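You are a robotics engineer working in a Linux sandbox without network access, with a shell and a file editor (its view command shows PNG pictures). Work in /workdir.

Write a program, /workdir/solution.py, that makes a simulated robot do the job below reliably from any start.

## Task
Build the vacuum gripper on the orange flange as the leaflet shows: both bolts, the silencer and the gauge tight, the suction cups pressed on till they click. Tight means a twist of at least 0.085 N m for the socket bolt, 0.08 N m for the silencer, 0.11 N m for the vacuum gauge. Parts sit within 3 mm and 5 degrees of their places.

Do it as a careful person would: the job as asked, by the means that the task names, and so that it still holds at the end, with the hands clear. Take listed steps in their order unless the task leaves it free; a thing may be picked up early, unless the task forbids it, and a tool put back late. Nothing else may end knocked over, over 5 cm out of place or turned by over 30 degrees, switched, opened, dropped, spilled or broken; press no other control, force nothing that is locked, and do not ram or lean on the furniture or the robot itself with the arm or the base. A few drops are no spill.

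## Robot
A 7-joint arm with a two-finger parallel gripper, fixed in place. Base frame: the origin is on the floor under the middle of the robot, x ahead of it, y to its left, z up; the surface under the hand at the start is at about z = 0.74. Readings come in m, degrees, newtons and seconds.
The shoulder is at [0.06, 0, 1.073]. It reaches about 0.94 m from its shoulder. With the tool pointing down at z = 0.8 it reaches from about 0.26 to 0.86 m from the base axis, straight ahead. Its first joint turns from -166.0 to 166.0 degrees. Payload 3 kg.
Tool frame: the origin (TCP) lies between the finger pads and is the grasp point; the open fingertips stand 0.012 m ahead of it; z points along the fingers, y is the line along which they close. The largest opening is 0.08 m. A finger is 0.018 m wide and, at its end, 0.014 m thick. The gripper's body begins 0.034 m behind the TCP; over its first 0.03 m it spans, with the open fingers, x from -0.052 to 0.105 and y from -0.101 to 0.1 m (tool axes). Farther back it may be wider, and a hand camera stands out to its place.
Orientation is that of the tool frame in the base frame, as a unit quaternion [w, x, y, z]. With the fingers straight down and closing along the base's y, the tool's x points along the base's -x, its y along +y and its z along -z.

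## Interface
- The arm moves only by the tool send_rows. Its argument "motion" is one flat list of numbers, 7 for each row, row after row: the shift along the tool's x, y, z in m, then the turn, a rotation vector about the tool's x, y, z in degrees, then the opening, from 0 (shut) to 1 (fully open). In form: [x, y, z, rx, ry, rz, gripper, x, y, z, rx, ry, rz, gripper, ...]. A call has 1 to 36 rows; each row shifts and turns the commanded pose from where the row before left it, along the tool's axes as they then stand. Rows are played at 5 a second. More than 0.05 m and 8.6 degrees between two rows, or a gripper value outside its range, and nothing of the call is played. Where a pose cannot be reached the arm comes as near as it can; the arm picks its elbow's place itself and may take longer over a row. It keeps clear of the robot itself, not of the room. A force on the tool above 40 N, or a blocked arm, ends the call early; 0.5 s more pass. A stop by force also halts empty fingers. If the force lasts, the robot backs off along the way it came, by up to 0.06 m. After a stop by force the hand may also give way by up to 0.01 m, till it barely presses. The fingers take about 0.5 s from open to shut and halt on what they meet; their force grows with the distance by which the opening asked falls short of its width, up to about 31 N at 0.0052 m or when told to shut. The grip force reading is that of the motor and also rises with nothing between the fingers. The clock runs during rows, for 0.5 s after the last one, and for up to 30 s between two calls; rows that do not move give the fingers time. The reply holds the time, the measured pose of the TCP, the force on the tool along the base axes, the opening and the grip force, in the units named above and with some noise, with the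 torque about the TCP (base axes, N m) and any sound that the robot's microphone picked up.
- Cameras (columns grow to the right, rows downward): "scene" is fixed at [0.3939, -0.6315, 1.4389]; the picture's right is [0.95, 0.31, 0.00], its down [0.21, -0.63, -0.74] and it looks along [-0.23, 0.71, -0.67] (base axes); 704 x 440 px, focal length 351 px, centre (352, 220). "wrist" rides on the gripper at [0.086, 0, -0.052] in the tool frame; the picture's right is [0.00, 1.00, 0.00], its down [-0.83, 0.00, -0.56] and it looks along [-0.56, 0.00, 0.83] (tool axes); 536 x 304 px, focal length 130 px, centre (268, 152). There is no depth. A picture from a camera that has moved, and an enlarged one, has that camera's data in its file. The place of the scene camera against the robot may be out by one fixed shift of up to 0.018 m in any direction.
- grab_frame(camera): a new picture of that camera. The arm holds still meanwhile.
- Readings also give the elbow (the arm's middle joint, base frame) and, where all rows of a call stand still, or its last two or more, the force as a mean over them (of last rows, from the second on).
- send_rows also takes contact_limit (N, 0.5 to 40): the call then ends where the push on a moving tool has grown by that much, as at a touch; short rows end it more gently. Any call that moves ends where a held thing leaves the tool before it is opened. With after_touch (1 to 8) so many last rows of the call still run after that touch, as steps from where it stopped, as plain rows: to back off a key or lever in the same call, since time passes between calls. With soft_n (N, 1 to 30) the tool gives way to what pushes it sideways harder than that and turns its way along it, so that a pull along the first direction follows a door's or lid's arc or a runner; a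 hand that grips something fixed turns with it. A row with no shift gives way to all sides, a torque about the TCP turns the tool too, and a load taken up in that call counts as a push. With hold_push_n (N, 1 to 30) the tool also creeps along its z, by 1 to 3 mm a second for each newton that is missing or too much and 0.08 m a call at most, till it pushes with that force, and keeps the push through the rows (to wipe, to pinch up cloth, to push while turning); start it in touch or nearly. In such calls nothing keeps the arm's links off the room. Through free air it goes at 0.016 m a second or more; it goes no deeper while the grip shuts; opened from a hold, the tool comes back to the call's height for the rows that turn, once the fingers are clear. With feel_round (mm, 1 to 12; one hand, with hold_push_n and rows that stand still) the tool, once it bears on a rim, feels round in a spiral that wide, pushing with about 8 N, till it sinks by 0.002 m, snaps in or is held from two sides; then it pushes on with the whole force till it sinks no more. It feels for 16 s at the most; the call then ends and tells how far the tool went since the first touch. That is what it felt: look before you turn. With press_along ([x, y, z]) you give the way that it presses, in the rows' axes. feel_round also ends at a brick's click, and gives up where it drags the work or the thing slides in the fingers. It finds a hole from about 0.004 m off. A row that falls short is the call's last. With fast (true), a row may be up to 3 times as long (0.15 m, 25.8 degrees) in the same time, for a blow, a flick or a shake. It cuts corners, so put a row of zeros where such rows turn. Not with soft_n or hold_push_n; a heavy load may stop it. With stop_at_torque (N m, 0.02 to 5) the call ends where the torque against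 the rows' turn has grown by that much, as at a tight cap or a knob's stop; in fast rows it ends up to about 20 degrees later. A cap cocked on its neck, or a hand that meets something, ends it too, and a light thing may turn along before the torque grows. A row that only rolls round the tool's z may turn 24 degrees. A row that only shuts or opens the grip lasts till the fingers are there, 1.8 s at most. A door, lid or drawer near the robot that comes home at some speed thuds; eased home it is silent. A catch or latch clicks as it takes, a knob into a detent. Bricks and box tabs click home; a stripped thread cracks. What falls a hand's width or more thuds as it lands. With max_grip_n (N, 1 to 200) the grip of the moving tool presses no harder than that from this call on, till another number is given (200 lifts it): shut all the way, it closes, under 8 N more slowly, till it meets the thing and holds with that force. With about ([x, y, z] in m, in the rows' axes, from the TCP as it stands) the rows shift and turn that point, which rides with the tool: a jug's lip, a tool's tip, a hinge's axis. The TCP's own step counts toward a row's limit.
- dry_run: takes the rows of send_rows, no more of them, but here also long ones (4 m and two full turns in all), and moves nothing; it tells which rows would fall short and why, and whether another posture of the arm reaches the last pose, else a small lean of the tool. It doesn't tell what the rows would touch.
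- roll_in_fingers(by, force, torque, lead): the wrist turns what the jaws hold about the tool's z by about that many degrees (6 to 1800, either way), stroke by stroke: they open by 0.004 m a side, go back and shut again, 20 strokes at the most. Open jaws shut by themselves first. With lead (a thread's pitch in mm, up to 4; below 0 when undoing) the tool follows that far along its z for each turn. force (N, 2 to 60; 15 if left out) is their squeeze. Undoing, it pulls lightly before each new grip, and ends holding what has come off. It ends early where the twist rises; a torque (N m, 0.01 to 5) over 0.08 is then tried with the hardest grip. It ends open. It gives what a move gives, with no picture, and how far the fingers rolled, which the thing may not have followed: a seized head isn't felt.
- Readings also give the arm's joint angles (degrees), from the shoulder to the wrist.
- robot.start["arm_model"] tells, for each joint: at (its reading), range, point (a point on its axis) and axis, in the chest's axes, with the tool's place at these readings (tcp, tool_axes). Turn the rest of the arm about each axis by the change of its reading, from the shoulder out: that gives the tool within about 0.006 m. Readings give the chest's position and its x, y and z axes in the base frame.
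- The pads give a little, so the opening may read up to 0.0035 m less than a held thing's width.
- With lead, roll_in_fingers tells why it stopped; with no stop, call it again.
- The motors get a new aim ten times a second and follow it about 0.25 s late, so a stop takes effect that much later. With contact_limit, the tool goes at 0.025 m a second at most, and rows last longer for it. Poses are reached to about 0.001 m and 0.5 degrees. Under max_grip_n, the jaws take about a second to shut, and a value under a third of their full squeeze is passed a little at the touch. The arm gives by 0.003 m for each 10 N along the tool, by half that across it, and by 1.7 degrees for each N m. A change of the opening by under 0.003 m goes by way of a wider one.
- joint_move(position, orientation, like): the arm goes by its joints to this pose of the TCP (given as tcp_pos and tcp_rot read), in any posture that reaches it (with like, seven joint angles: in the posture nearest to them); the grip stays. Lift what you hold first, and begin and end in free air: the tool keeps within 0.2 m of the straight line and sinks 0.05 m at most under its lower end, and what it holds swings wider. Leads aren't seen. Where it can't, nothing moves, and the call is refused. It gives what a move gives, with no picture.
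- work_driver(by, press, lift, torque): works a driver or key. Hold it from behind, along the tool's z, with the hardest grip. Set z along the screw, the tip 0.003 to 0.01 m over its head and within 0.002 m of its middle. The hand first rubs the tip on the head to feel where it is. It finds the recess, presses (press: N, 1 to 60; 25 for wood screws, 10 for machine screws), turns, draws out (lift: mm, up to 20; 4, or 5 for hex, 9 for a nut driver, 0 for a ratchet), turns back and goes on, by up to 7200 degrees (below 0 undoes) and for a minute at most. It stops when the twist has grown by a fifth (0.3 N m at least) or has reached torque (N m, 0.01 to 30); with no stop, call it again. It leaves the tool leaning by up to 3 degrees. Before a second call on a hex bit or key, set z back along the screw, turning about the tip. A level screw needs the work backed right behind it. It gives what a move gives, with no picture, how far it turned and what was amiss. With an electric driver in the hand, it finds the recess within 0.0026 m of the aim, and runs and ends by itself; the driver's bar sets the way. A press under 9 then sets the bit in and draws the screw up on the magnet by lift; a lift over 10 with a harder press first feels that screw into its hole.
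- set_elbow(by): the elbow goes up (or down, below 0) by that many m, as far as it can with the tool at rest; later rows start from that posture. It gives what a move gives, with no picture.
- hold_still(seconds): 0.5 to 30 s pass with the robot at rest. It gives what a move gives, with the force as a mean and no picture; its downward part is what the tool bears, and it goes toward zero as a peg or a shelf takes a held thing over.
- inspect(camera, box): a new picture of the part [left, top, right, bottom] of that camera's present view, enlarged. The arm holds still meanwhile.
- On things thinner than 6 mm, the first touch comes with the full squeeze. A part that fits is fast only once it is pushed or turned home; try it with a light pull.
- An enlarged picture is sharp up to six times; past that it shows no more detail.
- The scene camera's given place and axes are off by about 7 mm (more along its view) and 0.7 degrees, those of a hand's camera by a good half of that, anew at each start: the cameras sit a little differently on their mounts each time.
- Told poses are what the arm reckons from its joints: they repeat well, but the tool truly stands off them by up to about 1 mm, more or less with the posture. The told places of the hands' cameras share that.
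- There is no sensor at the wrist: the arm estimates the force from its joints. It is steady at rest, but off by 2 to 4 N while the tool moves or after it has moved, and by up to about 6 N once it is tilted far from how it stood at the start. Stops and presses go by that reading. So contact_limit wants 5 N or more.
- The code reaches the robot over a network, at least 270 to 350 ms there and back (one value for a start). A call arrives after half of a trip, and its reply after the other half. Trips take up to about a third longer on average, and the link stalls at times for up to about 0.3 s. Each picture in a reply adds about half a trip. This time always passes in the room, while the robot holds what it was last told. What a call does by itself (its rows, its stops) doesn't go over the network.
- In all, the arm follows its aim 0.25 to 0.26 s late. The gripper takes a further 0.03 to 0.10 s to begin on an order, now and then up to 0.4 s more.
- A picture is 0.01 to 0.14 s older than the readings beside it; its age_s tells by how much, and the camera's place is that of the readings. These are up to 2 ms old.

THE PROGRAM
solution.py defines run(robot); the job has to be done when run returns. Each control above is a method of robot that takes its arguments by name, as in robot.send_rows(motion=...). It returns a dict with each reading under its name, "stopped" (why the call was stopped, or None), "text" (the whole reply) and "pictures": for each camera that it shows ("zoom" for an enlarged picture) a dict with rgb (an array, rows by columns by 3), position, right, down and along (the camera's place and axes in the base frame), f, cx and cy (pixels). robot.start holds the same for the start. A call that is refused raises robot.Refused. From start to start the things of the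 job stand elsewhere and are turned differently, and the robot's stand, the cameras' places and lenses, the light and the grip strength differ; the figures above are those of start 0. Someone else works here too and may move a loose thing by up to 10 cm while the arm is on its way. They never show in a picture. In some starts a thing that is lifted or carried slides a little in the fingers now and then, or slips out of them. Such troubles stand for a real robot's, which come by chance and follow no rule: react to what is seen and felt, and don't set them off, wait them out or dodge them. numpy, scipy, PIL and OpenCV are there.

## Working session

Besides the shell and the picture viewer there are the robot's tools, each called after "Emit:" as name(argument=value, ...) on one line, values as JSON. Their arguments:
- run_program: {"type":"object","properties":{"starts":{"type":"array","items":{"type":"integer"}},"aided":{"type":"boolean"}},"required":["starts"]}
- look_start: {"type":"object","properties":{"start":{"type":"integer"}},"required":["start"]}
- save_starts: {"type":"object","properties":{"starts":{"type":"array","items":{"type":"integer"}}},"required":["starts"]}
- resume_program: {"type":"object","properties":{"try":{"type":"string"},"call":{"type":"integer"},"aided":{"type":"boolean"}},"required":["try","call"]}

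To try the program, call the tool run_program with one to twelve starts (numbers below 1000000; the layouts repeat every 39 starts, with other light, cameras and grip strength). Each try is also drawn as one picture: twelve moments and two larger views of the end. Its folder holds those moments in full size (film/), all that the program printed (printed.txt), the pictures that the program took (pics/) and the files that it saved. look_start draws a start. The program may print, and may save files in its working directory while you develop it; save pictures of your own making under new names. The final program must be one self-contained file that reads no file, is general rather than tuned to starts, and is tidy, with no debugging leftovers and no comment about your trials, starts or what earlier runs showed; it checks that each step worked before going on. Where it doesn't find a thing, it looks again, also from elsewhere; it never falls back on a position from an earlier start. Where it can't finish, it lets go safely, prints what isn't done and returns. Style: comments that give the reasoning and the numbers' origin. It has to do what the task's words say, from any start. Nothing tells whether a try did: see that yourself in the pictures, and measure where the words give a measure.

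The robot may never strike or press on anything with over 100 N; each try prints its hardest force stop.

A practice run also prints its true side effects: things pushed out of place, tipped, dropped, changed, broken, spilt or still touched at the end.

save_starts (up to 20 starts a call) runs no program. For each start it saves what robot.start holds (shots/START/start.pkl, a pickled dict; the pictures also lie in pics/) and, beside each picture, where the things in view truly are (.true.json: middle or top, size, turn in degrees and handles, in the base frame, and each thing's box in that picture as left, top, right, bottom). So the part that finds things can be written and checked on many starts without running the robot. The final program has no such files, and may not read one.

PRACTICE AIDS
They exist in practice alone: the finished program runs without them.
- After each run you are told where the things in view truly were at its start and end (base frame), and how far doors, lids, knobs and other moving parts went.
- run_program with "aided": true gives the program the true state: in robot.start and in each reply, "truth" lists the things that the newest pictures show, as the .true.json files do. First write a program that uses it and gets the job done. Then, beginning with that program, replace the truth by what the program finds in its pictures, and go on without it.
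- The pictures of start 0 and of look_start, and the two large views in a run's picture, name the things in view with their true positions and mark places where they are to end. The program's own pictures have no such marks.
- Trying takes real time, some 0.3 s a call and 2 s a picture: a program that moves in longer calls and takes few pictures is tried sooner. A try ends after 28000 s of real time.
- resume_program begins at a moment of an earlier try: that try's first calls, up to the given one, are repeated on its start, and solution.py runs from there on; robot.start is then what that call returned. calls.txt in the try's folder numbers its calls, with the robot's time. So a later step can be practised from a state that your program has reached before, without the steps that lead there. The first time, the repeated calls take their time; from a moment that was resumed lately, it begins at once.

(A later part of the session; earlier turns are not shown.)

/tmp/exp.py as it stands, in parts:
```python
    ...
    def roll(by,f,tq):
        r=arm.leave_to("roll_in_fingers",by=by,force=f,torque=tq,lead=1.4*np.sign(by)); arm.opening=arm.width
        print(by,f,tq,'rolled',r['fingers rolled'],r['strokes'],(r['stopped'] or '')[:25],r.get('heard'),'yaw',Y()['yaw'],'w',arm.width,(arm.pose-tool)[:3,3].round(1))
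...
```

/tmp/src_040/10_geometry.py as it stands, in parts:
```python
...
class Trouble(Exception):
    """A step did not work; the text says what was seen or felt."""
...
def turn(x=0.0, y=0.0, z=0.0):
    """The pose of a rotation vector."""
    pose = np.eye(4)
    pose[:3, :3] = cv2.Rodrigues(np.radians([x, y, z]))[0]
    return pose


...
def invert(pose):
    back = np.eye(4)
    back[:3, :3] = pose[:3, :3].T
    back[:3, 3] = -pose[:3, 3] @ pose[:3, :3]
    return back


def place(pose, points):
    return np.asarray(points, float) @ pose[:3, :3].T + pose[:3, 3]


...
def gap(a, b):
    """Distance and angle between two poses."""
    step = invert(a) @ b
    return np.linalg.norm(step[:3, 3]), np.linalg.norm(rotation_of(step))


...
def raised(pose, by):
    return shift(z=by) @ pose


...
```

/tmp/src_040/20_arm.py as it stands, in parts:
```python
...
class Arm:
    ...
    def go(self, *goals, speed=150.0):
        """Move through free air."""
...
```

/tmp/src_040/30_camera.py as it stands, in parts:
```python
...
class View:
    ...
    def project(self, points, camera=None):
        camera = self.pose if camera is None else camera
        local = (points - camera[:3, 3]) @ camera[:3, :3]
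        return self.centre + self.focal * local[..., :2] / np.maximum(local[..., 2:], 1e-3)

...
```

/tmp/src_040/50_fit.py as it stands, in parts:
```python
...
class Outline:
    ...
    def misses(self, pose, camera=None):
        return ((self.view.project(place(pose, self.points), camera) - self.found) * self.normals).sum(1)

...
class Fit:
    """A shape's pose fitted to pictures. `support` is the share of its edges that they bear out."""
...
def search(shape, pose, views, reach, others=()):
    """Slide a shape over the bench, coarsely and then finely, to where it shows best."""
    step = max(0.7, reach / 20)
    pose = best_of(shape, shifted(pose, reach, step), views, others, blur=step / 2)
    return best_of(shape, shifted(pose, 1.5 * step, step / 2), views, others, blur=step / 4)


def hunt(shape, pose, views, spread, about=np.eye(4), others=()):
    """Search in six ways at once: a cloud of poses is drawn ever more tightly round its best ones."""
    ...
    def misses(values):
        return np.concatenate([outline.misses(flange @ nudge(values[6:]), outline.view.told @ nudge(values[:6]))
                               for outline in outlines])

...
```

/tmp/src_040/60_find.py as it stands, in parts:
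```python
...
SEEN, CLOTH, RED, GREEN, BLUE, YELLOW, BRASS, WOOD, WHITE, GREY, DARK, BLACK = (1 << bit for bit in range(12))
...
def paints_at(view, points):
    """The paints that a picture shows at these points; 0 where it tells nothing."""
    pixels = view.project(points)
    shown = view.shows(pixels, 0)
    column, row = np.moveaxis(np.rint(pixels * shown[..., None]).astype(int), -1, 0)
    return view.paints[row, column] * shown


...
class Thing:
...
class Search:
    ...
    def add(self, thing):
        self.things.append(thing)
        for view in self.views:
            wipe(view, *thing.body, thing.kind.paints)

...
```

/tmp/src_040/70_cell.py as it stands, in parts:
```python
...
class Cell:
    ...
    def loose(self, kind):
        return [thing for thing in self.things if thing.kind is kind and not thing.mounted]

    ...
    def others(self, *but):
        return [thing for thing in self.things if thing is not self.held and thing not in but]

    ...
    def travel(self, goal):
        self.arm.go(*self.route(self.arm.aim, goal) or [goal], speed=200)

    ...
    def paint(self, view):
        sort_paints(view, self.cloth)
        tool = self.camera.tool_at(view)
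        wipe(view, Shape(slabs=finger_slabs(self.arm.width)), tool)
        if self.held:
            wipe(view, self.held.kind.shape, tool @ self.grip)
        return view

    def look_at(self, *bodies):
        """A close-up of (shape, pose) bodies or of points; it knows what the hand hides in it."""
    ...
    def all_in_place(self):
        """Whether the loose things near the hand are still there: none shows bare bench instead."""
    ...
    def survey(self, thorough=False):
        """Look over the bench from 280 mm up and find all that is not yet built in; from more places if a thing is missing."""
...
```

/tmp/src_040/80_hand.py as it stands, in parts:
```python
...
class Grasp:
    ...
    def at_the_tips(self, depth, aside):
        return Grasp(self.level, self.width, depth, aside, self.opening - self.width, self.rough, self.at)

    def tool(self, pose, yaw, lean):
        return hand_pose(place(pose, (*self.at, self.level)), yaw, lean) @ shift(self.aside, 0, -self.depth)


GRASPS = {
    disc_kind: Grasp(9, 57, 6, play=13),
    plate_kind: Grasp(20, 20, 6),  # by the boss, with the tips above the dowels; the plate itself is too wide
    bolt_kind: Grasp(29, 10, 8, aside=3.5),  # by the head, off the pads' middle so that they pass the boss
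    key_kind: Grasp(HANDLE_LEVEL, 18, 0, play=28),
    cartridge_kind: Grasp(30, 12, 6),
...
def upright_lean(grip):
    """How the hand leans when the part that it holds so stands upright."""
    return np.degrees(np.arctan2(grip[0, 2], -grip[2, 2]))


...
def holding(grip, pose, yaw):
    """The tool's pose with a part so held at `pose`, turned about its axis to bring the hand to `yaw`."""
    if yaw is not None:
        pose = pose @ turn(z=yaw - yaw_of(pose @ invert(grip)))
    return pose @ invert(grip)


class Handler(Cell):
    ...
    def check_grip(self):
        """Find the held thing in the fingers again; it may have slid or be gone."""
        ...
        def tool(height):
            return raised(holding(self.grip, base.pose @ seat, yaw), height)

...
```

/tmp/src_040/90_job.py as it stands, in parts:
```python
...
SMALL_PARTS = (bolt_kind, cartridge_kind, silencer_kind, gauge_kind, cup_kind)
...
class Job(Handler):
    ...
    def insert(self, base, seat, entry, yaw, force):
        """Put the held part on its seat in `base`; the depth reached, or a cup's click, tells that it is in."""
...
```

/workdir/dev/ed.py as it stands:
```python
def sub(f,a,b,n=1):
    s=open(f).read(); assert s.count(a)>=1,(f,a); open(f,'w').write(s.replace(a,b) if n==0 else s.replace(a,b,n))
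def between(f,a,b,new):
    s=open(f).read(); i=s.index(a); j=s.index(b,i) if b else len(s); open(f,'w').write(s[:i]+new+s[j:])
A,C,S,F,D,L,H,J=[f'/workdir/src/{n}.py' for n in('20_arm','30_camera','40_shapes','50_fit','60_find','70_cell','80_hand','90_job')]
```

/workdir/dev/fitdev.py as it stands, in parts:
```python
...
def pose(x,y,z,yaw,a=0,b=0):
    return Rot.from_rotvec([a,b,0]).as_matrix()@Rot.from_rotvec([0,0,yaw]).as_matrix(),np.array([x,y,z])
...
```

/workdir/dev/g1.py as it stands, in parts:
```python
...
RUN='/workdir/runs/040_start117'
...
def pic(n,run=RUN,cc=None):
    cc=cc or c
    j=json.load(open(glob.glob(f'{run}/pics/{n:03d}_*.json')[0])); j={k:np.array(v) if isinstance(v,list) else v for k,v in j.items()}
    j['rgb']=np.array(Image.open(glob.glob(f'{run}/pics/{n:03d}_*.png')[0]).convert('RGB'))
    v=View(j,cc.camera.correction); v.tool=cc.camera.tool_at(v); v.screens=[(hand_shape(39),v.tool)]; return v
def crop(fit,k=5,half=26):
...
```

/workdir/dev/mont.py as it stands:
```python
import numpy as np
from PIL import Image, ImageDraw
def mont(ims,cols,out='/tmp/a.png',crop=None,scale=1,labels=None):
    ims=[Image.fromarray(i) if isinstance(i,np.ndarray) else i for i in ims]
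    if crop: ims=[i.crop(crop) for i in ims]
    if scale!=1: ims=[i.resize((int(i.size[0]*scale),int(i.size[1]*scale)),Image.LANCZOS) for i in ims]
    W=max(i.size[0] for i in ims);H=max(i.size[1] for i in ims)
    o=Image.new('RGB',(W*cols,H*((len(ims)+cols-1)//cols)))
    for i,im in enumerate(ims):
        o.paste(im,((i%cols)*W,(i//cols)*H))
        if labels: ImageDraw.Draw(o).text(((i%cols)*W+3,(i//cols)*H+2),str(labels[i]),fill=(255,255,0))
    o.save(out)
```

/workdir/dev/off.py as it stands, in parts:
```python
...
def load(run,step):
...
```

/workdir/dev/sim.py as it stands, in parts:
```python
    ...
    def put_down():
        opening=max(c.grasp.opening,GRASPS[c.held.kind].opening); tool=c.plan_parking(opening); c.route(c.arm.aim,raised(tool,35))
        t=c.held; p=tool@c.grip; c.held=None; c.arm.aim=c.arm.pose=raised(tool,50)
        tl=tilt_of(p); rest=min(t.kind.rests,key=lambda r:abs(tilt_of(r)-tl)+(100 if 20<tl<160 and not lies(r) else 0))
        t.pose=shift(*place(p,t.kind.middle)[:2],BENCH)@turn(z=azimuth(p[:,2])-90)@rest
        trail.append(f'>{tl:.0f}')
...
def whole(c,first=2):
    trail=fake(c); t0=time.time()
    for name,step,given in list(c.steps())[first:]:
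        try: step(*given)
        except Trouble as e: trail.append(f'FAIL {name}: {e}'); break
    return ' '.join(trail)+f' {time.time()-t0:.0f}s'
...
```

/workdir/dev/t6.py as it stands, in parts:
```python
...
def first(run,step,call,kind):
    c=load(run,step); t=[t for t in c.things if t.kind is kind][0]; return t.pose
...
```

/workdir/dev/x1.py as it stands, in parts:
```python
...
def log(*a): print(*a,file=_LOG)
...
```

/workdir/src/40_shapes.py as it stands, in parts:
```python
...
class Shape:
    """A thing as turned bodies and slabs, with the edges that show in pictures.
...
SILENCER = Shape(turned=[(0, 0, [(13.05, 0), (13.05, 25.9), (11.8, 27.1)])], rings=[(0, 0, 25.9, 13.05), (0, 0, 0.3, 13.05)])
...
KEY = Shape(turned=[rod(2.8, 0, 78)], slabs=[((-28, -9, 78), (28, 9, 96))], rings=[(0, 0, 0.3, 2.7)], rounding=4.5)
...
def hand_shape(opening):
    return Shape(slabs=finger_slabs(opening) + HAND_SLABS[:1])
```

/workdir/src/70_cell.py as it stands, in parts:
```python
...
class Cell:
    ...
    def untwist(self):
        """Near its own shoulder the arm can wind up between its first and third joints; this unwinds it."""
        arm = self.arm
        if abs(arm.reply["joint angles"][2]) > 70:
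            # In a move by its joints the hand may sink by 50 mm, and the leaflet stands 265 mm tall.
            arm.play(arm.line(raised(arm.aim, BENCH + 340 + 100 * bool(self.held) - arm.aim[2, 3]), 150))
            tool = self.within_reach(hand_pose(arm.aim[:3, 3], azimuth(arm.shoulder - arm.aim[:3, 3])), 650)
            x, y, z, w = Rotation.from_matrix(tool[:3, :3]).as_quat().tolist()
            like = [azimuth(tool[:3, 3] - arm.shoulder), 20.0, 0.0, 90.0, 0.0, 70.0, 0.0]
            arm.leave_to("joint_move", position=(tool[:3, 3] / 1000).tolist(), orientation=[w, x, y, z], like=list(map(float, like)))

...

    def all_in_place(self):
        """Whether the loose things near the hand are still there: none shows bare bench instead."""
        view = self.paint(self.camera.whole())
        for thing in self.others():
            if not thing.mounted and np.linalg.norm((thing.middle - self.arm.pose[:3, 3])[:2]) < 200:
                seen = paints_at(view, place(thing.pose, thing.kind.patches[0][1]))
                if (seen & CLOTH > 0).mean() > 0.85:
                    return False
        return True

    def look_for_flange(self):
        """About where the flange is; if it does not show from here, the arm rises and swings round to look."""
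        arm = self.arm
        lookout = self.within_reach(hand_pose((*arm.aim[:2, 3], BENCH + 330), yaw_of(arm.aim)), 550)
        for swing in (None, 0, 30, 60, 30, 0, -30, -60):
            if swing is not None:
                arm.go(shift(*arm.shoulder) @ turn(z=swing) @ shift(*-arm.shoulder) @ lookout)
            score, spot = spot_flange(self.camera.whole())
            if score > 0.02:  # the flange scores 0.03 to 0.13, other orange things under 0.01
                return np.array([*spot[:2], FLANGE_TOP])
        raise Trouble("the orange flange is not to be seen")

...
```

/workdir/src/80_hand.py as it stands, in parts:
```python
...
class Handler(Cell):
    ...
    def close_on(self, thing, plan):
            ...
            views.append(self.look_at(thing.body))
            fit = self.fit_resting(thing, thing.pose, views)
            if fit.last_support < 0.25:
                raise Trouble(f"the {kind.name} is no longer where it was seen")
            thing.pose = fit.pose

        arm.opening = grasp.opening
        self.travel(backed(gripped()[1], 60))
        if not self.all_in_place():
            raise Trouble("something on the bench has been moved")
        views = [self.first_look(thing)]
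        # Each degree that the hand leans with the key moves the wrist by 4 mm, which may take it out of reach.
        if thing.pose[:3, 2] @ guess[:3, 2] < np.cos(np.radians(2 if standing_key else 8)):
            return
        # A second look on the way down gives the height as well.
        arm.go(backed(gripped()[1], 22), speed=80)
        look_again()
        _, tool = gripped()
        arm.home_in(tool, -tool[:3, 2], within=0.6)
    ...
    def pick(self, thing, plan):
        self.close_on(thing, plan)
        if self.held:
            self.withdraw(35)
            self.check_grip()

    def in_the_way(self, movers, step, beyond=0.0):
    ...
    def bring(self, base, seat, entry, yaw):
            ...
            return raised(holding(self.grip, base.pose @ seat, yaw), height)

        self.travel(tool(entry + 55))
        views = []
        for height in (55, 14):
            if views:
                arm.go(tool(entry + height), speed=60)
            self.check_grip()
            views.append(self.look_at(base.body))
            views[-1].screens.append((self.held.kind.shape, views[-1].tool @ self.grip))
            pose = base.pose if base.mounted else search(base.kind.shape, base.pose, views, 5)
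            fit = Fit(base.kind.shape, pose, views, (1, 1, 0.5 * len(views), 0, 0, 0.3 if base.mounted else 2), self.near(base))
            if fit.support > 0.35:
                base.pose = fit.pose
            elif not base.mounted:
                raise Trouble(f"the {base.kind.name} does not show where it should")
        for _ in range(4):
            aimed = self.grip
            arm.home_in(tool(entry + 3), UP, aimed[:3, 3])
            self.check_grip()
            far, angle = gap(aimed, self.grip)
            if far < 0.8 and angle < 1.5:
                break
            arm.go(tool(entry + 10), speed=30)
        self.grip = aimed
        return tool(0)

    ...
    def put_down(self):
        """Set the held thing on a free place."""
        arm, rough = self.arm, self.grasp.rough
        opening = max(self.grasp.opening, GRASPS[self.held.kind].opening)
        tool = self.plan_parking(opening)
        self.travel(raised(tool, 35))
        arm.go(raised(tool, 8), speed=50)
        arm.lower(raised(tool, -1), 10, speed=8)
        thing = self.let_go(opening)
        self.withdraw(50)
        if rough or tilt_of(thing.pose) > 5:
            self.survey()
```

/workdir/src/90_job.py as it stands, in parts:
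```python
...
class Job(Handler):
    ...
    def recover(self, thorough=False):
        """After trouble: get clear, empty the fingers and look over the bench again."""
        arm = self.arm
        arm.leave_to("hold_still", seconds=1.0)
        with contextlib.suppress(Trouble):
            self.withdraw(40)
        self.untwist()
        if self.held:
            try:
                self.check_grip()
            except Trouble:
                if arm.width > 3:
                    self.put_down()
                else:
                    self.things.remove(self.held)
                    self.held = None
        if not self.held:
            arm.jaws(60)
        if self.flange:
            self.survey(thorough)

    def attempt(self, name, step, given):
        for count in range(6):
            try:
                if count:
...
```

View /tmp/a.png

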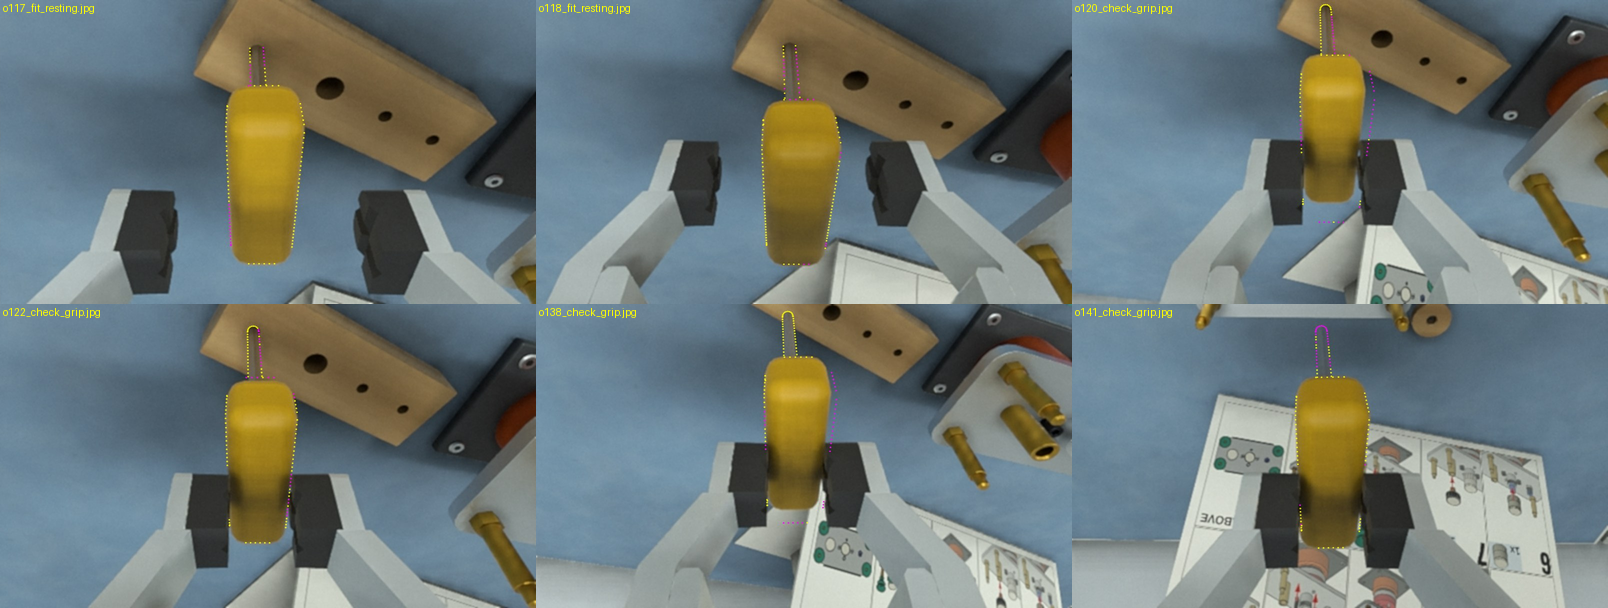

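```bash
cd /workdir; F='^     *\(suction\|peg\|drilled\|gauge stand\|socket\|silencer\|vacuum\|ejector\)'; awk '/==== 6 /,/==== 7 /' runs/040_start113/log.txt | cut -c1-200 | grep -v "$F" | sed -n '135,165p'; grep -c "check_grip" runs/040_start113/log.txt;  grep "check_grip" runs/040_start113/log.txt | awk '$4<0.6' | cut -c1-60
```

```text
     hex key [757. 293. 793.] tilt 2 0.00
> pick hex key t=837 call=527 [757. 293. 793.] tilt 2 yaw 242 lean 0 depth 0
 o156 fit_resting KEY 0.89 [-0.05 -0.65 -0.12 -0.92  0.29 -0.38]
 o157 fit_resting KEY 0.88 [-0.07 -0.61 -0.13 -0.88  0.34 -0.38]
 o158 fit_resting KEY 0.88 [ 0.09 -0.45  0.15  0.06 -0.45  0.35]
 o159 fit_resting KEY 0.82 [ 0.18  0.31 -0.37  0.14 -0.07  0.05]
  home_in [0.09 0.43 0.12] 2.6s
 o160 fit_resting KEY 0.69 [-0.18 -0.21  0.21 -0.22  0.03  0.24]
 o161 check_grip KEY 0.88 [-0.12 -0.17 -0.05 -0.21 -0.13  0.13]
 o162 check_grip KEY 0.87 [-0.12 -0.17 -0.06 -0.21 -0.1   0.12]
> bring gripper plate t=859 call=538
 o163 check_grip KEY 0.87 [-0.14 -0.09 -0.05 -0.07 -0.75 -0.16]
 o164 bring PLATE 0.83 [-0.11  0.22 -0.11  0.    0.   -0.04]
 o165 check_grip KEY 0.92 [-0.15 -0.16 -0.06 -0.19 -0.22 -0.  ]
 o166 bring PLATE 0.83 [ 0.03 -0.16  0.03  0.    0.   -0.02]
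  home_in [-0.09 -0.    0.33] 5.1s
 o167 check_grip KEY 0.89 [-0.16 -0.18 -0.08 -0.1  -0.47  0.08]
  t=933.0 work_driver {'by': 3600, 'press': 10, 'lift': 5, 'torque': 0.25} 
     tcp_pos: [0.6628, 0.4467, 0.9083]; wrist_force: [-0.2, 0.4, 0.2]; moment: [0.0, -0.14, -0.14]; width: 0.0177; grasp_force: 33.8; turned: 785.0
 o168 check_grip KEY 0.98 [-0.09 -0.13 -0.05 -0.33 -0.19 -0.15]
  home_in [ 0.48  0.43 -0.17] 1.2s
  t=993.4 work_driver {'by': 3600, 'press': 10, 'lift': 5, 'torque': 0.25} STOP:the twist has grown
     tcp_pos: [0.6633, 0.4468, 0.8999]; wrist_force: [-0.4, 1.0, 1.0]; moment: [0.01, -0.27, 0.07]; width: 0.0177; grasp_force: 34.2; turned: 673.0; stopped: the twist has grown
 o169 check_grip KEY 0.89 [-0.08 -0.15 -0.04 -0.09 -0.14 -0.25]
  home_in [0.61 0.2  0.11] 1.2s
  t=1014.9 work_driver {'by': 3600, 'press': 10, 'lift': 5, 'torque': 0.25} STOP:the twist has grown
     tcp_pos: [0.6627, 0.447, 0.9]; wrist_force: [-1.1, 1.0, 1.8]; moment: [0.08, -0.38, 0.07]; width: 0.0177; grasp_force: 33.8; turned: 0.0; stopped: the twist has grown
==== 7 tightening bolt 2 t=1018 call=561 [ 20.  47.  24.  72. -20.  64. -90.]
103
 o119 check_grip KEY 0.35 [ 0.01  0.65 -0.08  0.29 -0.63  0.
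 o120 check_grip KEY 0.55 [ 0.21  0.29 -0.06  0.21 -0.74  0.
 o121 check_grip KEY 0.53 [ 0.04  0.08  0.04  0.07 -0.04 -0.
 o135 check_grip KEY 0.34 [-0.01  0.18  0.09  0.1   0.31  1.
 o136 check_grip KEY 0.36 [-0.   -0.01  0.02  0.06 -0.5  -0.
 o137 check_grip KEY 0.39 [ 0.01  0.3   0.07  0.16 -0.15  0.
 o140 check_grip KEY 0.46 [ 0.01  0.14 -0.15 -0.01  0.07  0.
 o261 check_grip CUP 0.58 [-0.06 -0.08 -0.23 -0.31 -1.43  0.
```

```bash
cd /workdir; python3 - <<'E'
exec(open('/workdir/dev/ed.py').read())
between(H,'        if fit.support < 0.82:\n','        if fit.support < 0.35:','''        for wide, enough in ((1, 0.82), (3, 0.6)):
            if fit.support < enough:
                # Between flat pads a thing can shift in their plane, swing about the closing line and roll.
                spread = 2 * wide, 0.3, 3 * wide, 0.5, 6 * wide, 2 * spin
                slid = hunt(kind.shape, view.tool @ self.grip, [view], spread, invert(self.grip))
                other = Fit(kind.shape, slid, [view], (1, 0.5, 1, 1, 2, spin), about=invert(slid) @ view.tool)
                if other.support > fit.support + 0.1:
                    fit, self.first_grip = other, invert(view.tool) @ other.pose
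''')
E
sed -n '405,452p' runs/040_start113/calls.txt | grep inspect | tr '\n' ';'; ls runs/040_start113/pics | grep png | grep '^4[0-7]' | tr '\n' ' '
cat > dev/g4.py <<'E'
__name__='x'
exec(open('/workdir/dev/g1.py').read())
def trial(cc,run,n,kind,grip,width):
    v=pic(n,run,cc); v.screens=[(hand_shape(width),v.tool)]
    cc.held=Thing(kind,v.tool@grip); cc.grip=cc.first_grip=grip; cc.grasp=GRASPS[kind]; cc.arm.width=width; cc.arm.pose=v.tool
    cc.look_at=lambda *a:v; cc.others=lambda *a:[]
    fits=[]; f0=Fit.__init__
    def g(s,*a,**k): f0(s,*a,**k); fits.append(s)
    Fit.__init__=g
    try: cc.check_grip()
    except Trouble as e: print(e)
    Fit.__init__=f0
    print(n,[round(f.support,2) for f in fits],cc.grip[:3,3],upright_lean(cc.grip).round(1))
c2=load('040_start113',6)
kg=invert(GRASPS[key_kind].tool(np.eye(4),0,0))
for n in (416,417,449,450): 
    try: trial(c2,'/workdir/runs/040_start113',n,key_kind,kg,16.8)
    except IndexError: print('no',n)
gg=invert(GRASPS[gauge_kind].at_the_tips(9,5.5).tool(turn(y=-54.6),0,20)) @turn(y=-54.6); print(gg[:3,3],upright_lean(gg))
for n in (422,424,439,443,446,458,464,480,566): trial(c,RUN,n,gauge_kind,gg,27.8)
E
python3 dev/g4.py
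```

```text
405 681.4 s inspect;408 692.3 s inspect;410 694.6 s inspect;414 699.7 s inspect;417 703.6 s inspect;418 704.4 s inspect;420 707.1 s inspect;421 707.7 s inspect;423 709.9 s inspect;424 710.6 s inspect;430 717.5 s inspect;436 727.4 s inspect;438 729.8 s inspect;447 740.8 s inspect;450 744.7 s inspect;400_zoom.png 401_zoom.png 404_zoom.png 405_zoom.png 406_zoom.png 407_zoom.png 410_wrist.png 411_zoom.png 413_zoom.png 419_zoom.png 428_zoom.png 429_zoom.png 430_zoom.png 431_zoom.png 433_zoom.png 434_zoom.png 435_zoom.png 436_zoom.png 438_zoom.png 439_zoom.png 440_zoom.png 441_zoom.png 443_zoom.png 444_zoom.png 445_zoom.png 446_zoom.png 448_wrist.png 449_zoom.png 452_zoom.png 456_zoom.png 459_zoom.png 460_zoom.png 462_zoom.png 463_zoom.png 465_zoom.png 466_zoom.png 472_zoom.png 477_wrist.png 478_zoom.png no 416
no 417
the hex key does not show in the fingers as it should
449 [np.float64(0.06), np.float64(0.11), np.float64(0.05)] [ 0. -0. 87.] 0.0
no 450
[ 6.42 -0.   26.29] -34.6
422 [np.float64(0.88)] [ 6.46  0.24 26.84] -34.2
424 [np.float64(0.84)] [ 6.43 -0.06 26.95] -34.0
439 [np.float64(0.78), np.float64(0.69)] [ 6.69  0.03 26.93] -34.6
443 [np.float64(0.38), np.float64(0.71)] [12.42 -0.16 22.32] -51.1
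446 [np.float64(0.37), np.float64(0.73)] [14.55 -0.   19.66] -55.5
458 [np.float64(0.39), np.float64(0.64)] [13.36 -0.1  21.41] -48.6
464 [np.float64(0.34), np.float64(0.67)] [14.15 -0.01 19.57] -53.1
480 [np.float64(0.33), np.float64(0.51), np.float64(0.5)] [12.35 -0.04 20.71] -46.2
566 [np.float64(0.4), np.float64(0.71)] [14.16 -0.03 21.05] -48.1
```

```bash
cd /workdir; sed -i 's/for n in (416,417,449,450)/for n in (459,460,462,465,472,486,487,488,489,490,491,492,493,494,495)/; /^gg=/,$d' dev/g4.py; sed -i 's/\[round(f.support,2) for f in fits\]/np.round([f.support for f in fits],2)/' dev/g4.py; python3 dev/g4.py
```

```text
459 [0.38 0.49 0.84] [ -2.07   0.42 107.06] 0.4
460 [0.39 0.52 0.87] [ -2.22   0.45 107.2 ] 0.4
462 [0.42 0.42 0.91] [ -3.3    0.28 107.67] 0.9
465 [0.35 0.38 0.73] [  2.62  -1.12 108.23] -2.7
472 [0.29 0.46 0.81] [ -0.5    0.55 108.09] -0.9
no 486
no 487
no 488
no 489
490 [0.65 0.7 ] [-1.42 -0.79 87.05] 0.9
no 491
no 492
493 [0.33 0.57 0.84] [ -0.45  -0.92 104.32] 0.9
no 494
no 495
```

```bash
cd /workdir; python3 - <<'E'
import glob,re,numpy as np
for d in sorted(glob.glob('runs/0[2-4][0-9]_*')):
    try: L=open(d+'/log.txt').read()
    except: continue
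    P=list(re.finditer(r'> pick hex key t=(\d+) call=\d+ \[ *(\S+) +(\S+) +(\S+)\] tilt (\d+) yaw (\S+) lean (\S+) depth \S+( ROUGH)?',L))
    o=[]
    for m in P:
        if m[8]: continue
        nxt=L[m.end():]; k=re.search(r'\n(> |!! )(.*)',nxt); seg=nxt[:k.start()]
        g=re.findall(r'check_grip KEY (\S+)',seg)
        if not g and 'TROUBLE' not in k[2]: continue
        o.append(f"{np.hypot(float(m[2])-60,float(m[3])):.0f}:{g[0] if g else 'X'}")
    if o and (len(o)>1 or int(o[0][:3])>760): print(d[5:],*o)
E
```

```text
026_start14 772:0.92
026_start6 783:0.94
027_start14 772:0.92
027_start27 786:0.81
029_start14 772:0.91
029_start18 761:X 761:X 761:X 761:X 761:X 761:X
029_start27 780:0.72 779:0.37 777:0.74
029_start4 794:0.95
031_start22 786:0.96
031_start28 780:0.92
031_start29 787:0.95
032_start20 660:0.94 694:0.37 694:0.94
033_start18 761:0.87
033_start2 685:0.96 685:0.94
033_start20 694:0.96 694:0.28 693:0.94
033_start25 761:0.91
033_start32 766:0.94
033_start34 453:0.98 453:0.97
033_start37 771:0.90
034_start43 794:0.91
034_start45 784:0.93
034_start47 664:0.97 663:0.99
034_start64 761:0.97
035_start35 780:0.95
035_start61 786:0.81
035_start66 780:0.90
035_start68 789:X 789:X
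035_start74 782:0.88
035_start82 794:0.90
038_start35 762:0.88 758:0.82 762:0.98
038_start66 781:0.94
038_start67 781:0.91
038_start68 761:0.98
038_start74 782:0.89
038_start82 794:0.91
040_start110 766:0.95
040_start113 781:0.35 782:0.34 756:0.88
040_start115 771:0.91
040_start118 747:0.28 537:0.83 746:0.97
040_start121 769:0.90
```

```bash
cd /workdir; python3 - <<'E'
exec(open('/workdir/dev/ed.py').read())
sub(H,'''        arm = self.arm

        def tool(height):
            return raised(holding(self.grip, base.pose @ seat, yaw), height)

''','''        arm, lean = self.arm, upright_lean(self.grip)

        def tool(height):
            return raised(holding(self.grip, base.pose @ seat, yaw), height)

        def watch():
            # The room for the hand was reckoned for the lean that it had at first.
            self.check_grip()
            if abs(upright_lean(self.grip) - lean) > 10:
                raise Trouble(f"the {self.held.kind.name} has swung in the fingers")

''')
sub(H,'''            self.check_grip()
            views.append(self.look_at(base.body))''','''            watch()
            views.append(self.look_at(base.body))''')
sub(H,'''            self.check_grip()
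            far, angle = gap(aimed''','''            watch()
            far, angle = gap(aimed''')
sub(H,'''        self.travel(raised(tool, 35))
        arm.go(raised(tool, 8), speed=50)''','''        self.travel(raised(tool, 40))
        self.check_bench()
        arm.go(raised(tool, 8), speed=50)''')
sub(H,'''        if not self.all_in_place():
            raise Trouble("something on the bench has been moved")
''','''        self.check_bench()
''')
between(L,'    def all_in_place(self):','    def look_for_flange','''    def check_bench(self):
        """See that the loose things near the hand are still there: none may show bare bench instead."""
        view = self.paint(self.camera.whole())
        for thing in self.others():
            if not thing.mounted and np.linalg.norm((thing.middle - self.arm.pose[:3, 3])[:2]) < 200:
                seen = paints_at(view, place(thing.pose, thing.kind.patches[0][1]))
                if (seen & CLOTH > 0).mean() > 0.85:
                    raise Trouble(f"the {thing.kind.name} has been moved")

''')
sub(J,'''        if self.flange:
            self.survey(thorough)
''','''        if self.flange:
            self.survey(thorough)
        # The trouble may have come from the way that a part is held, so a small one is taken afresh.
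        if self.held and self.held.kind in SMALL_PARTS:
            self.put_down()
''')
sub(J,'"""After trouble: get clear, empty the fingers and look over the bench again."""','"""After trouble: get clear, see what is in the fingers and look over the bench again."""')
E
grep -rn "all_in_place" src dev/*.py; cat dev/sim.py | head -60
```

```text
exec(open('/workdir/dev/off.py').read())
def fake(c):
    """Replace motion by pose bookkeeping."""
    trail=[]; nm=lambda t:t.kind.name.split()[-1][:4]
    def pick(thing,plan):
        g,yaw,lean=plan; tool=g.tool(thing.pose,yaw,lean); c.arm.opening=c.arm.width=g.opening
        c.route(c.arm.aim,backed(tool,60))
        c.held,c.grip,c.grasp,c.lean=thing,invert(tool)@thing.pose,g,lean; c.first_grip=c.grip
        c.arm.aim=c.arm.pose=raised(tool,35); c.arm.opening=c.arm.width=g.width
        trail.append(f"{nm(thing)}"+(f"^{tilt_of(thing.pose):.0f}" if tilt_of(thing.pose)>5 else '')+(f"/{lean}" if lean else '')+'R'*g.rough)
    def put_down():
        opening=max(c.grasp.opening,GRASPS[c.held.kind].opening); tool=c.plan_parking(opening); c.route(c.arm.aim,raised(tool,35))
        t=c.held; p=tool@c.grip; c.held=None; c.arm.aim=c.arm.pose=raised(tool,50)
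        tl=tilt_of(p); rest=min(t.kind.rests,key=lambda r:abs(tilt_of(r)-tl)+(100 if 20<tl<160 and not lies(r) else 0))
        t.pose=shift(*place(p,t.kind.middle)[:2],BENCH)@turn(z=azimuth(p[:,2])-90)@rest
        trail.append(f'>{tl:.0f}')
    def slide(thing,plan,step):
        for t in [thing]+c.loose(block_kind)*(thing.kind is key_kind): t.pose=shift(*step)@t.pose
        trail.append(f'SLIDE {nm(thing)} {np.linalg.norm(step):.0f}/{plan[2]}')
    def insert(base,seat,entry,yaw,force):
        tool=holding(c.grip,base.pose@seat,yaw); c.route(c.arm.aim,raised(tool,entry+55)); c.arm.aim=c.arm.pose=tool
    def let_go(opening=None):
        t=c.held; t.pose=c.arm.pose@c.grip; c.held=None; return t
    def withdraw(by): c.arm.aim=c.arm.pose=raised(c.arm.aim,by)
    def tighten(x,y):
        c.take_key(); head=shift(x,y,BOLT_RESTING+BOLT.length)
        assert c.plan_placing(c.held,c.grip,raised(c.plate.pose@head,5),ALL_ROUND)
    def screw(kind,x,y,entry,resting,*a): c.mount(kind,c.plate,shift(x,y,resting),entry)
    c.pick,c.put_down,c.slide,c.insert,c.let_go,c.withdraw,c.tighten_bolt,c.screw_on=pick,put_down,slide,insert,let_go,withdraw,tighten,screw
    c.confirm=c.check_grip=lambda *a:None
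    return trail
def whole(c,first=2):
    trail=fake(c); t0=time.time()
    for name,step,given in list(c.steps())[first:]:
        try: step(*given)
        except Trouble as e: trail.append(f'FAIL {name}: {e}'); break
    return ' '.join(trail)+f' {time.time()-t0:.0f}s'
if __name__=='__main__':
    for run in sys.argv[1:]: print(run,whole(load(run,2)),flush=True)
```

```bash
cd /workdir; cat > /tmp/pickov.py <<'E'
import glob,re,sys
sys.path.insert(0,'/workdir/dev')
from mont import mont
from PIL import Image
kind=sys.argv[1]; rows=[]
for d in sorted(glob.glob('/workdir/runs/040_*')+glob.glob('/workdir/runs/038_*')):
    for m in re.finditer(r' o(\d+) check_grip %s (\S+)'%kind,open(d+'/log.txt').read()):
        rows.append((float(m[2]),d,int(m[1])))
rows.sort(); seen=set(); ims=[];lab=[]
for s,d,n in rows:
    if d in seen: continue
    seen.add(d); ims.append(Image.open(glob.glob(f'{d}/o{n:03d}_*')[0]).crop((236,0,836,608))); lab.append(f'{d[-12:]} {n} {s}')
    if len(ims)==6: break
mont([i.resize((500,506)) for i in ims],3,labels=lab)
E
python3 /tmp/pickov.py SILENCER
```

```text
(no output)
```

View /tmp/a.png

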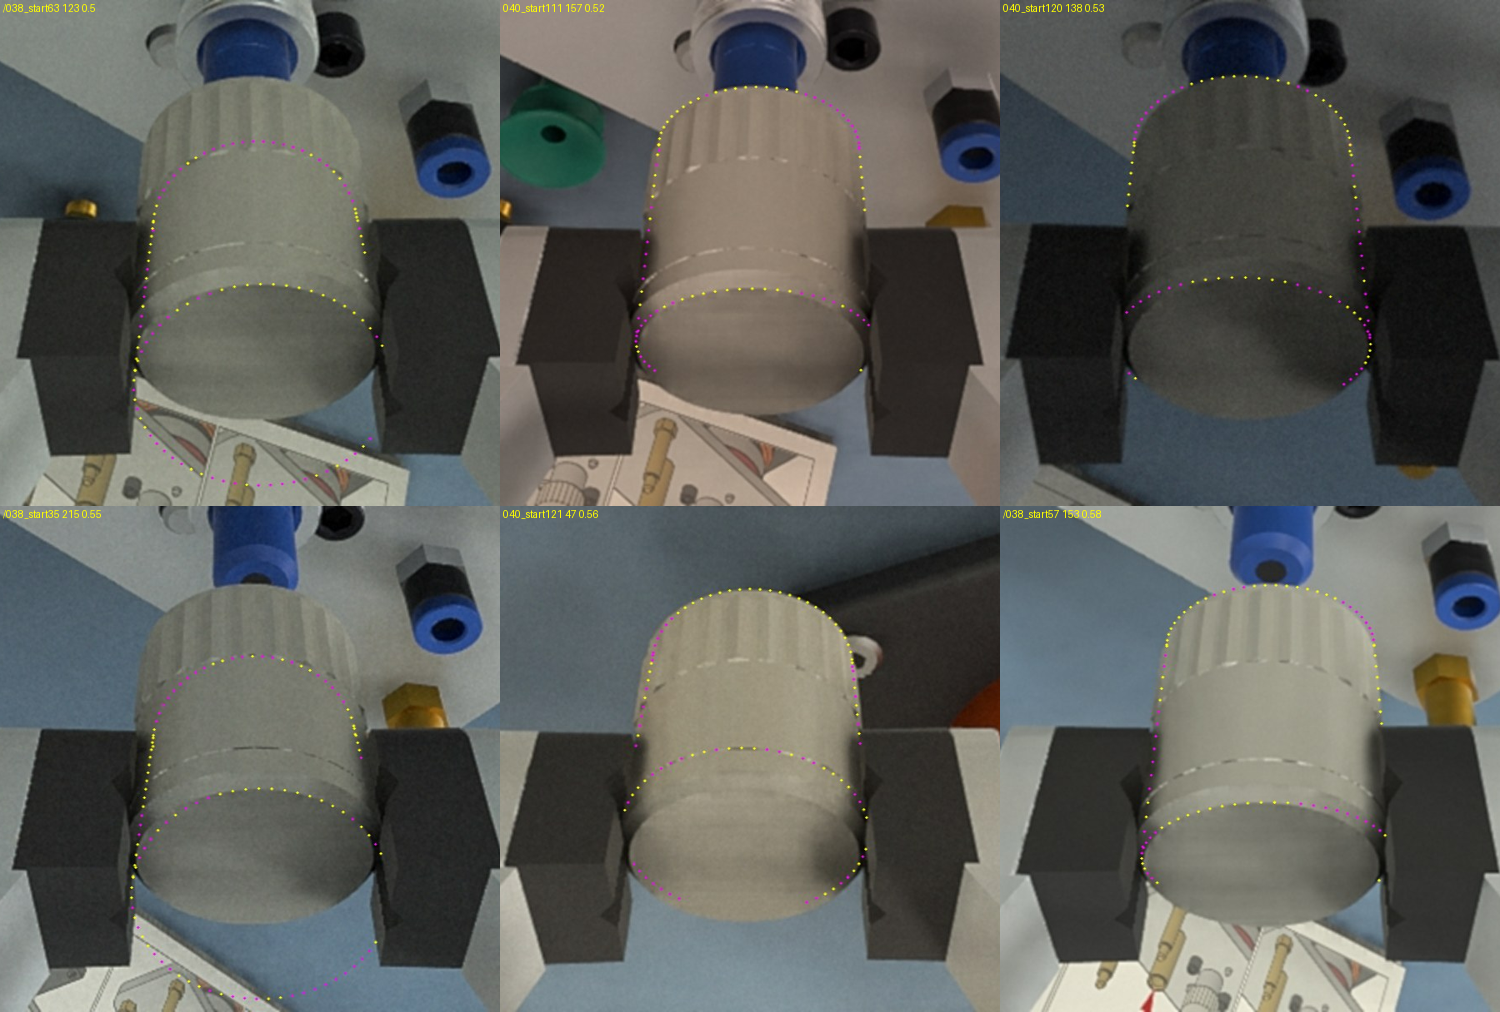

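```bash
cd /workdir; cat > dev/g5.py <<'E'
__name__='x'
exec(open('/workdir/dev/g1.py').read())
def sets(kind,step,runs,opening):
    out=[]
    for r in runs:
        cc=load(r,step); d='/workdir/runs/'+r; S=pickle.load(open(f'{d}/state{step:02d}.pkl','rb'))
        for t in cc.loose(kind):
            vs=[]
            for f in sorted(glob.glob(d+'/pics/*_zoom.json')):
                n=int(f.split('/')[-1].split('_')[0])
                if n<S['calls']: continue
                j=json.load(open(f)); pos=1000*np.array(j['position'])
                if np.linalg.norm(pos-t.middle)>190 or j['f']<420: continue
                v=pic(n,d,cc); m=v.project(t.middle)
                if np.abs(m-[268,152]).max()<70 and len(vs)<3: v.screens=[(hand_shape(opening),v.tool)]; vs.append(v)
            if len(vs)==3: out.append([t.pose,vs])
    return out
if 1:
    runs=[f'040_start{n}' for n in (110,112,114,116,118,120)]
    D=sets(silencer_kind,10,runs,36); print(len(D))
    def mkS(p):
        H,rt,zc,R,Rb,zr,z0,r0,zs=p
        return Shape(turned=[(0,0,[(Rb,0),(Rb,zr),(R,zr),(R,zc),(rt,H)])],rings=[(0,0,H,rt),(0,0,z0,r0),(0,0,zr,Rb),(0,0,zs,R)])
    p=np.array([27.1,11.8,25.9,13.0,13.2,10.,.3,13.05,22.5])
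    for d in D:
        f=Fit(SILENCER,d[0],d[1],(2,2,1,0,0,0)); f=Fit(SILENCER,f.pose,d[1],(2,2,1,0,0,0)); d[0]=f.pose; print(round(f.support,2),f.pose[:3,3])
    def score(p):
        G=mkS(p); F=[Fit(G,q,vs,(2,2,.3,0,0,0),reaches=(.6,.4)) for q,vs in D]
        return np.mean([np.mean(np.concatenate([(o.weights>0)/(1+(o.misses(x.pose)/o.scale/.2)**2) for o in x.outlines])) for x in F]),F
    s,F=score(p)
    for step in (.5,.2,.1):
        for i in range(len(p)):
            for d in (step,-step):
                while True:
                    q=p.copy(); q[i]+=d; t,G=score(q)
                    if t>s+.002: s,p,F=t,q,G
                    else: break
        print(s,p,[round(float(f.support),2) for f in F],[f.pose[2,3].round(1).item() for f in F])
    mont(crop(F[0])+crop(F[3]),3)
E
time python3 dev/g5.py
```

```text
6
0.84 [ 812.55 -188.24  740.67]
0.79 [300.02 157.82 740.81]
0.85 [394.02 385.58 740.2 ]
0.88 [441.17 470.79 739.95]
0.86 [785.18 369.05 739.96]
0.73 [ 342.87 -575.03  740.41]
0.6055621734885498 [26.6  11.8  25.9  13.   12.2  10.   -0.2  13.05 22.5 ] [0.82, 0.77, 0.84, 0.78, 0.75, 0.66] [741.1, 741.0, 740.6, 740.3, 740.5, 740.6]
0.6087799387685863 [26.6  11.8  25.9  13.   12.2  10.   -0.2  13.05 22.7 ] [0.82, 0.78, 0.84, 0.78, 0.79, 0.67] [741.0, 741.0, 740.6, 740.3, 740.5, 740.6]
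0.6145113047938032 [26.6  11.8  25.9  13.   12.2  10.    0.   13.05 22.7 ] [0.82, 0.78, 0.85, 0.78, 0.79, 0.66] [741.1, 741.0, 740.7, 740.4, 740.5, 740.6]
real	0m12.852s
user	0m12.749s
sys	0m0.115s
```

View /tmp/a.png

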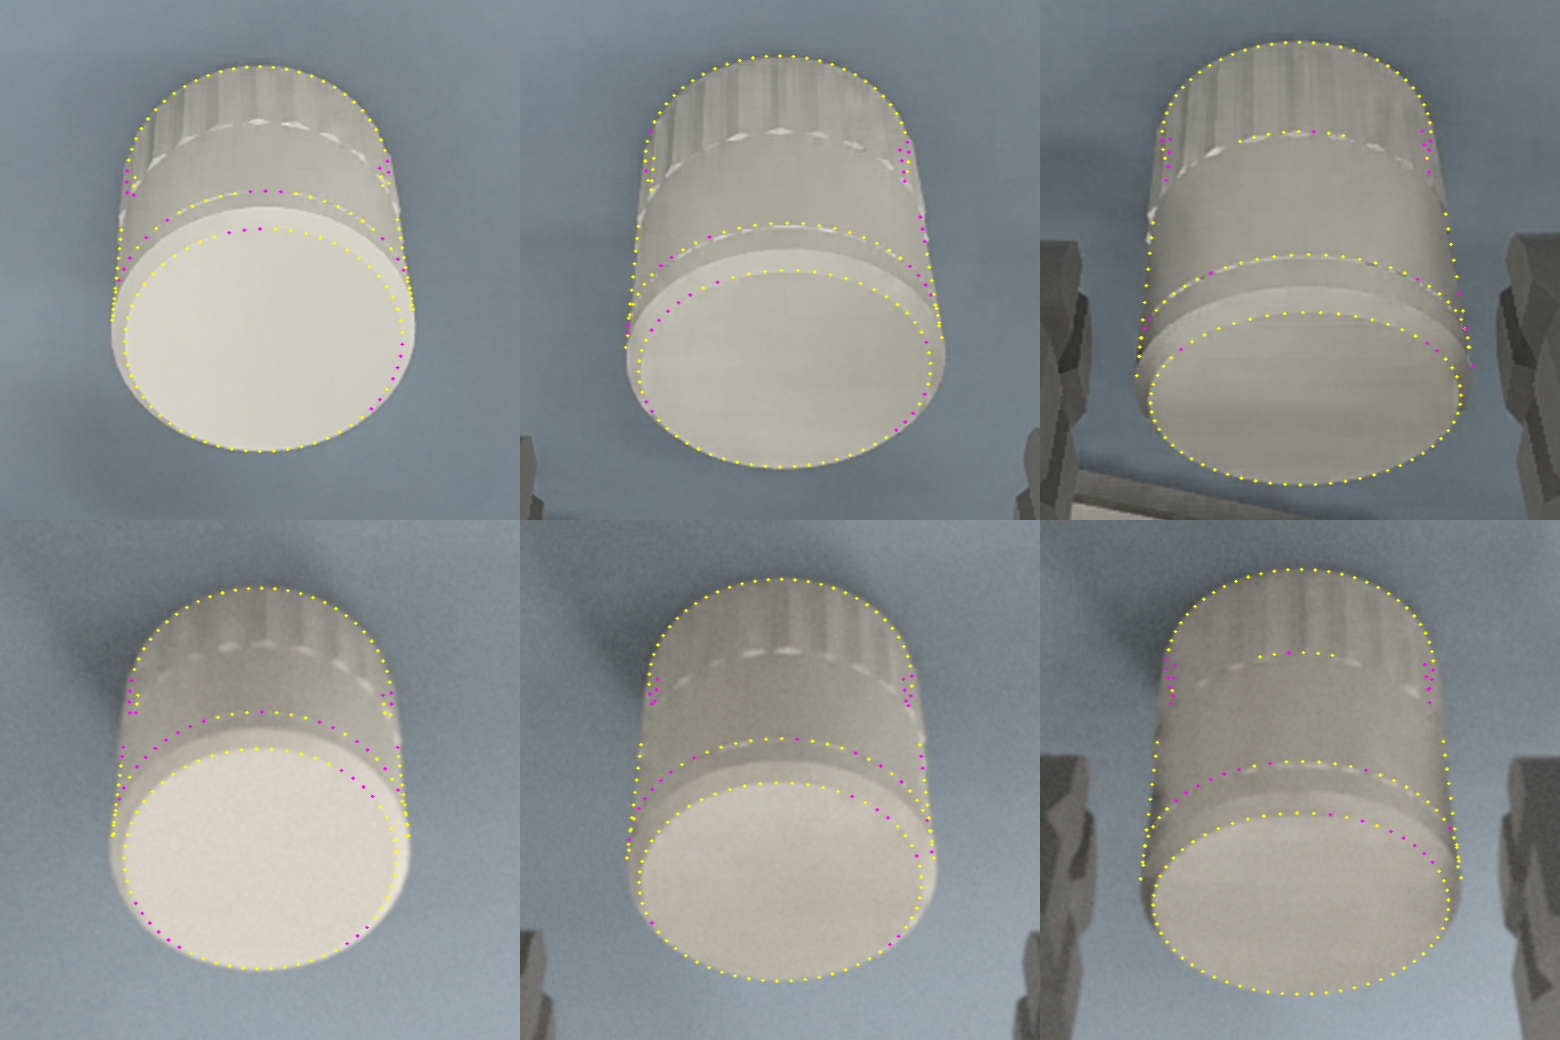

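```bash
cd /workdir; python3 - <<'E'
s=open('dev/g5.py').read()
s=s.replace("H,rt,zc,R,Rb,zr,z0,r0,zs=p","H,rt,zc,R,z0,r0=p").replace("[(Rb,0),(Rb,zr),(R,zr),(R,zc),(rt,H)]","[(r0,0),(R,zc),(rt,H)]").replace("[(0,0,H,rt),(0,0,z0,r0),(0,0,zr,Rb),(0,0,zs,R)]","[(0,0,H,rt),(0,0,z0,r0),(0,0,zc,R)]").replace("[27.1,11.8,25.9,13.0,13.2,10.,.3,13.05,22.5]","[27.0,11.8,25.5,13.05,.3,13.1]").replace("(.5,.2,.1)","(.2,.1,.05)")
open('dev/g5.py','w').write(s)
E
python3 dev/g5.py
```

```text
6
0.84 [ 812.55 -188.24  740.67]
0.79 [300.02 157.82 740.81]
0.85 [394.02 385.58 740.2 ]
0.88 [441.17 470.79 739.95]
0.86 [785.18 369.05 739.96]
0.73 [ 342.87 -575.03  740.41]
0.6713234799520769 [26.8  11.8  25.5  13.05  0.3  13.3 ] [0.89, 0.86, 0.89, 0.92, 0.85, 0.77] [740.8, 740.8, 740.4, 740.1, 740.3, 740.4]
0.6780266824479796 [26.8  11.8  25.4  13.05  0.4  13.3 ] [0.86, 0.86, 0.89, 0.92, 0.86, 0.81] [740.8, 740.8, 740.4, 740.2, 740.3, 740.5]
0.686232711182963 [26.75 11.8  25.4  13.    0.4  13.3 ] [0.88, 0.88, 0.89, 0.93, 0.88, 0.78] [740.9, 740.9, 740.5, 740.3, 740.4, 740.5]
```

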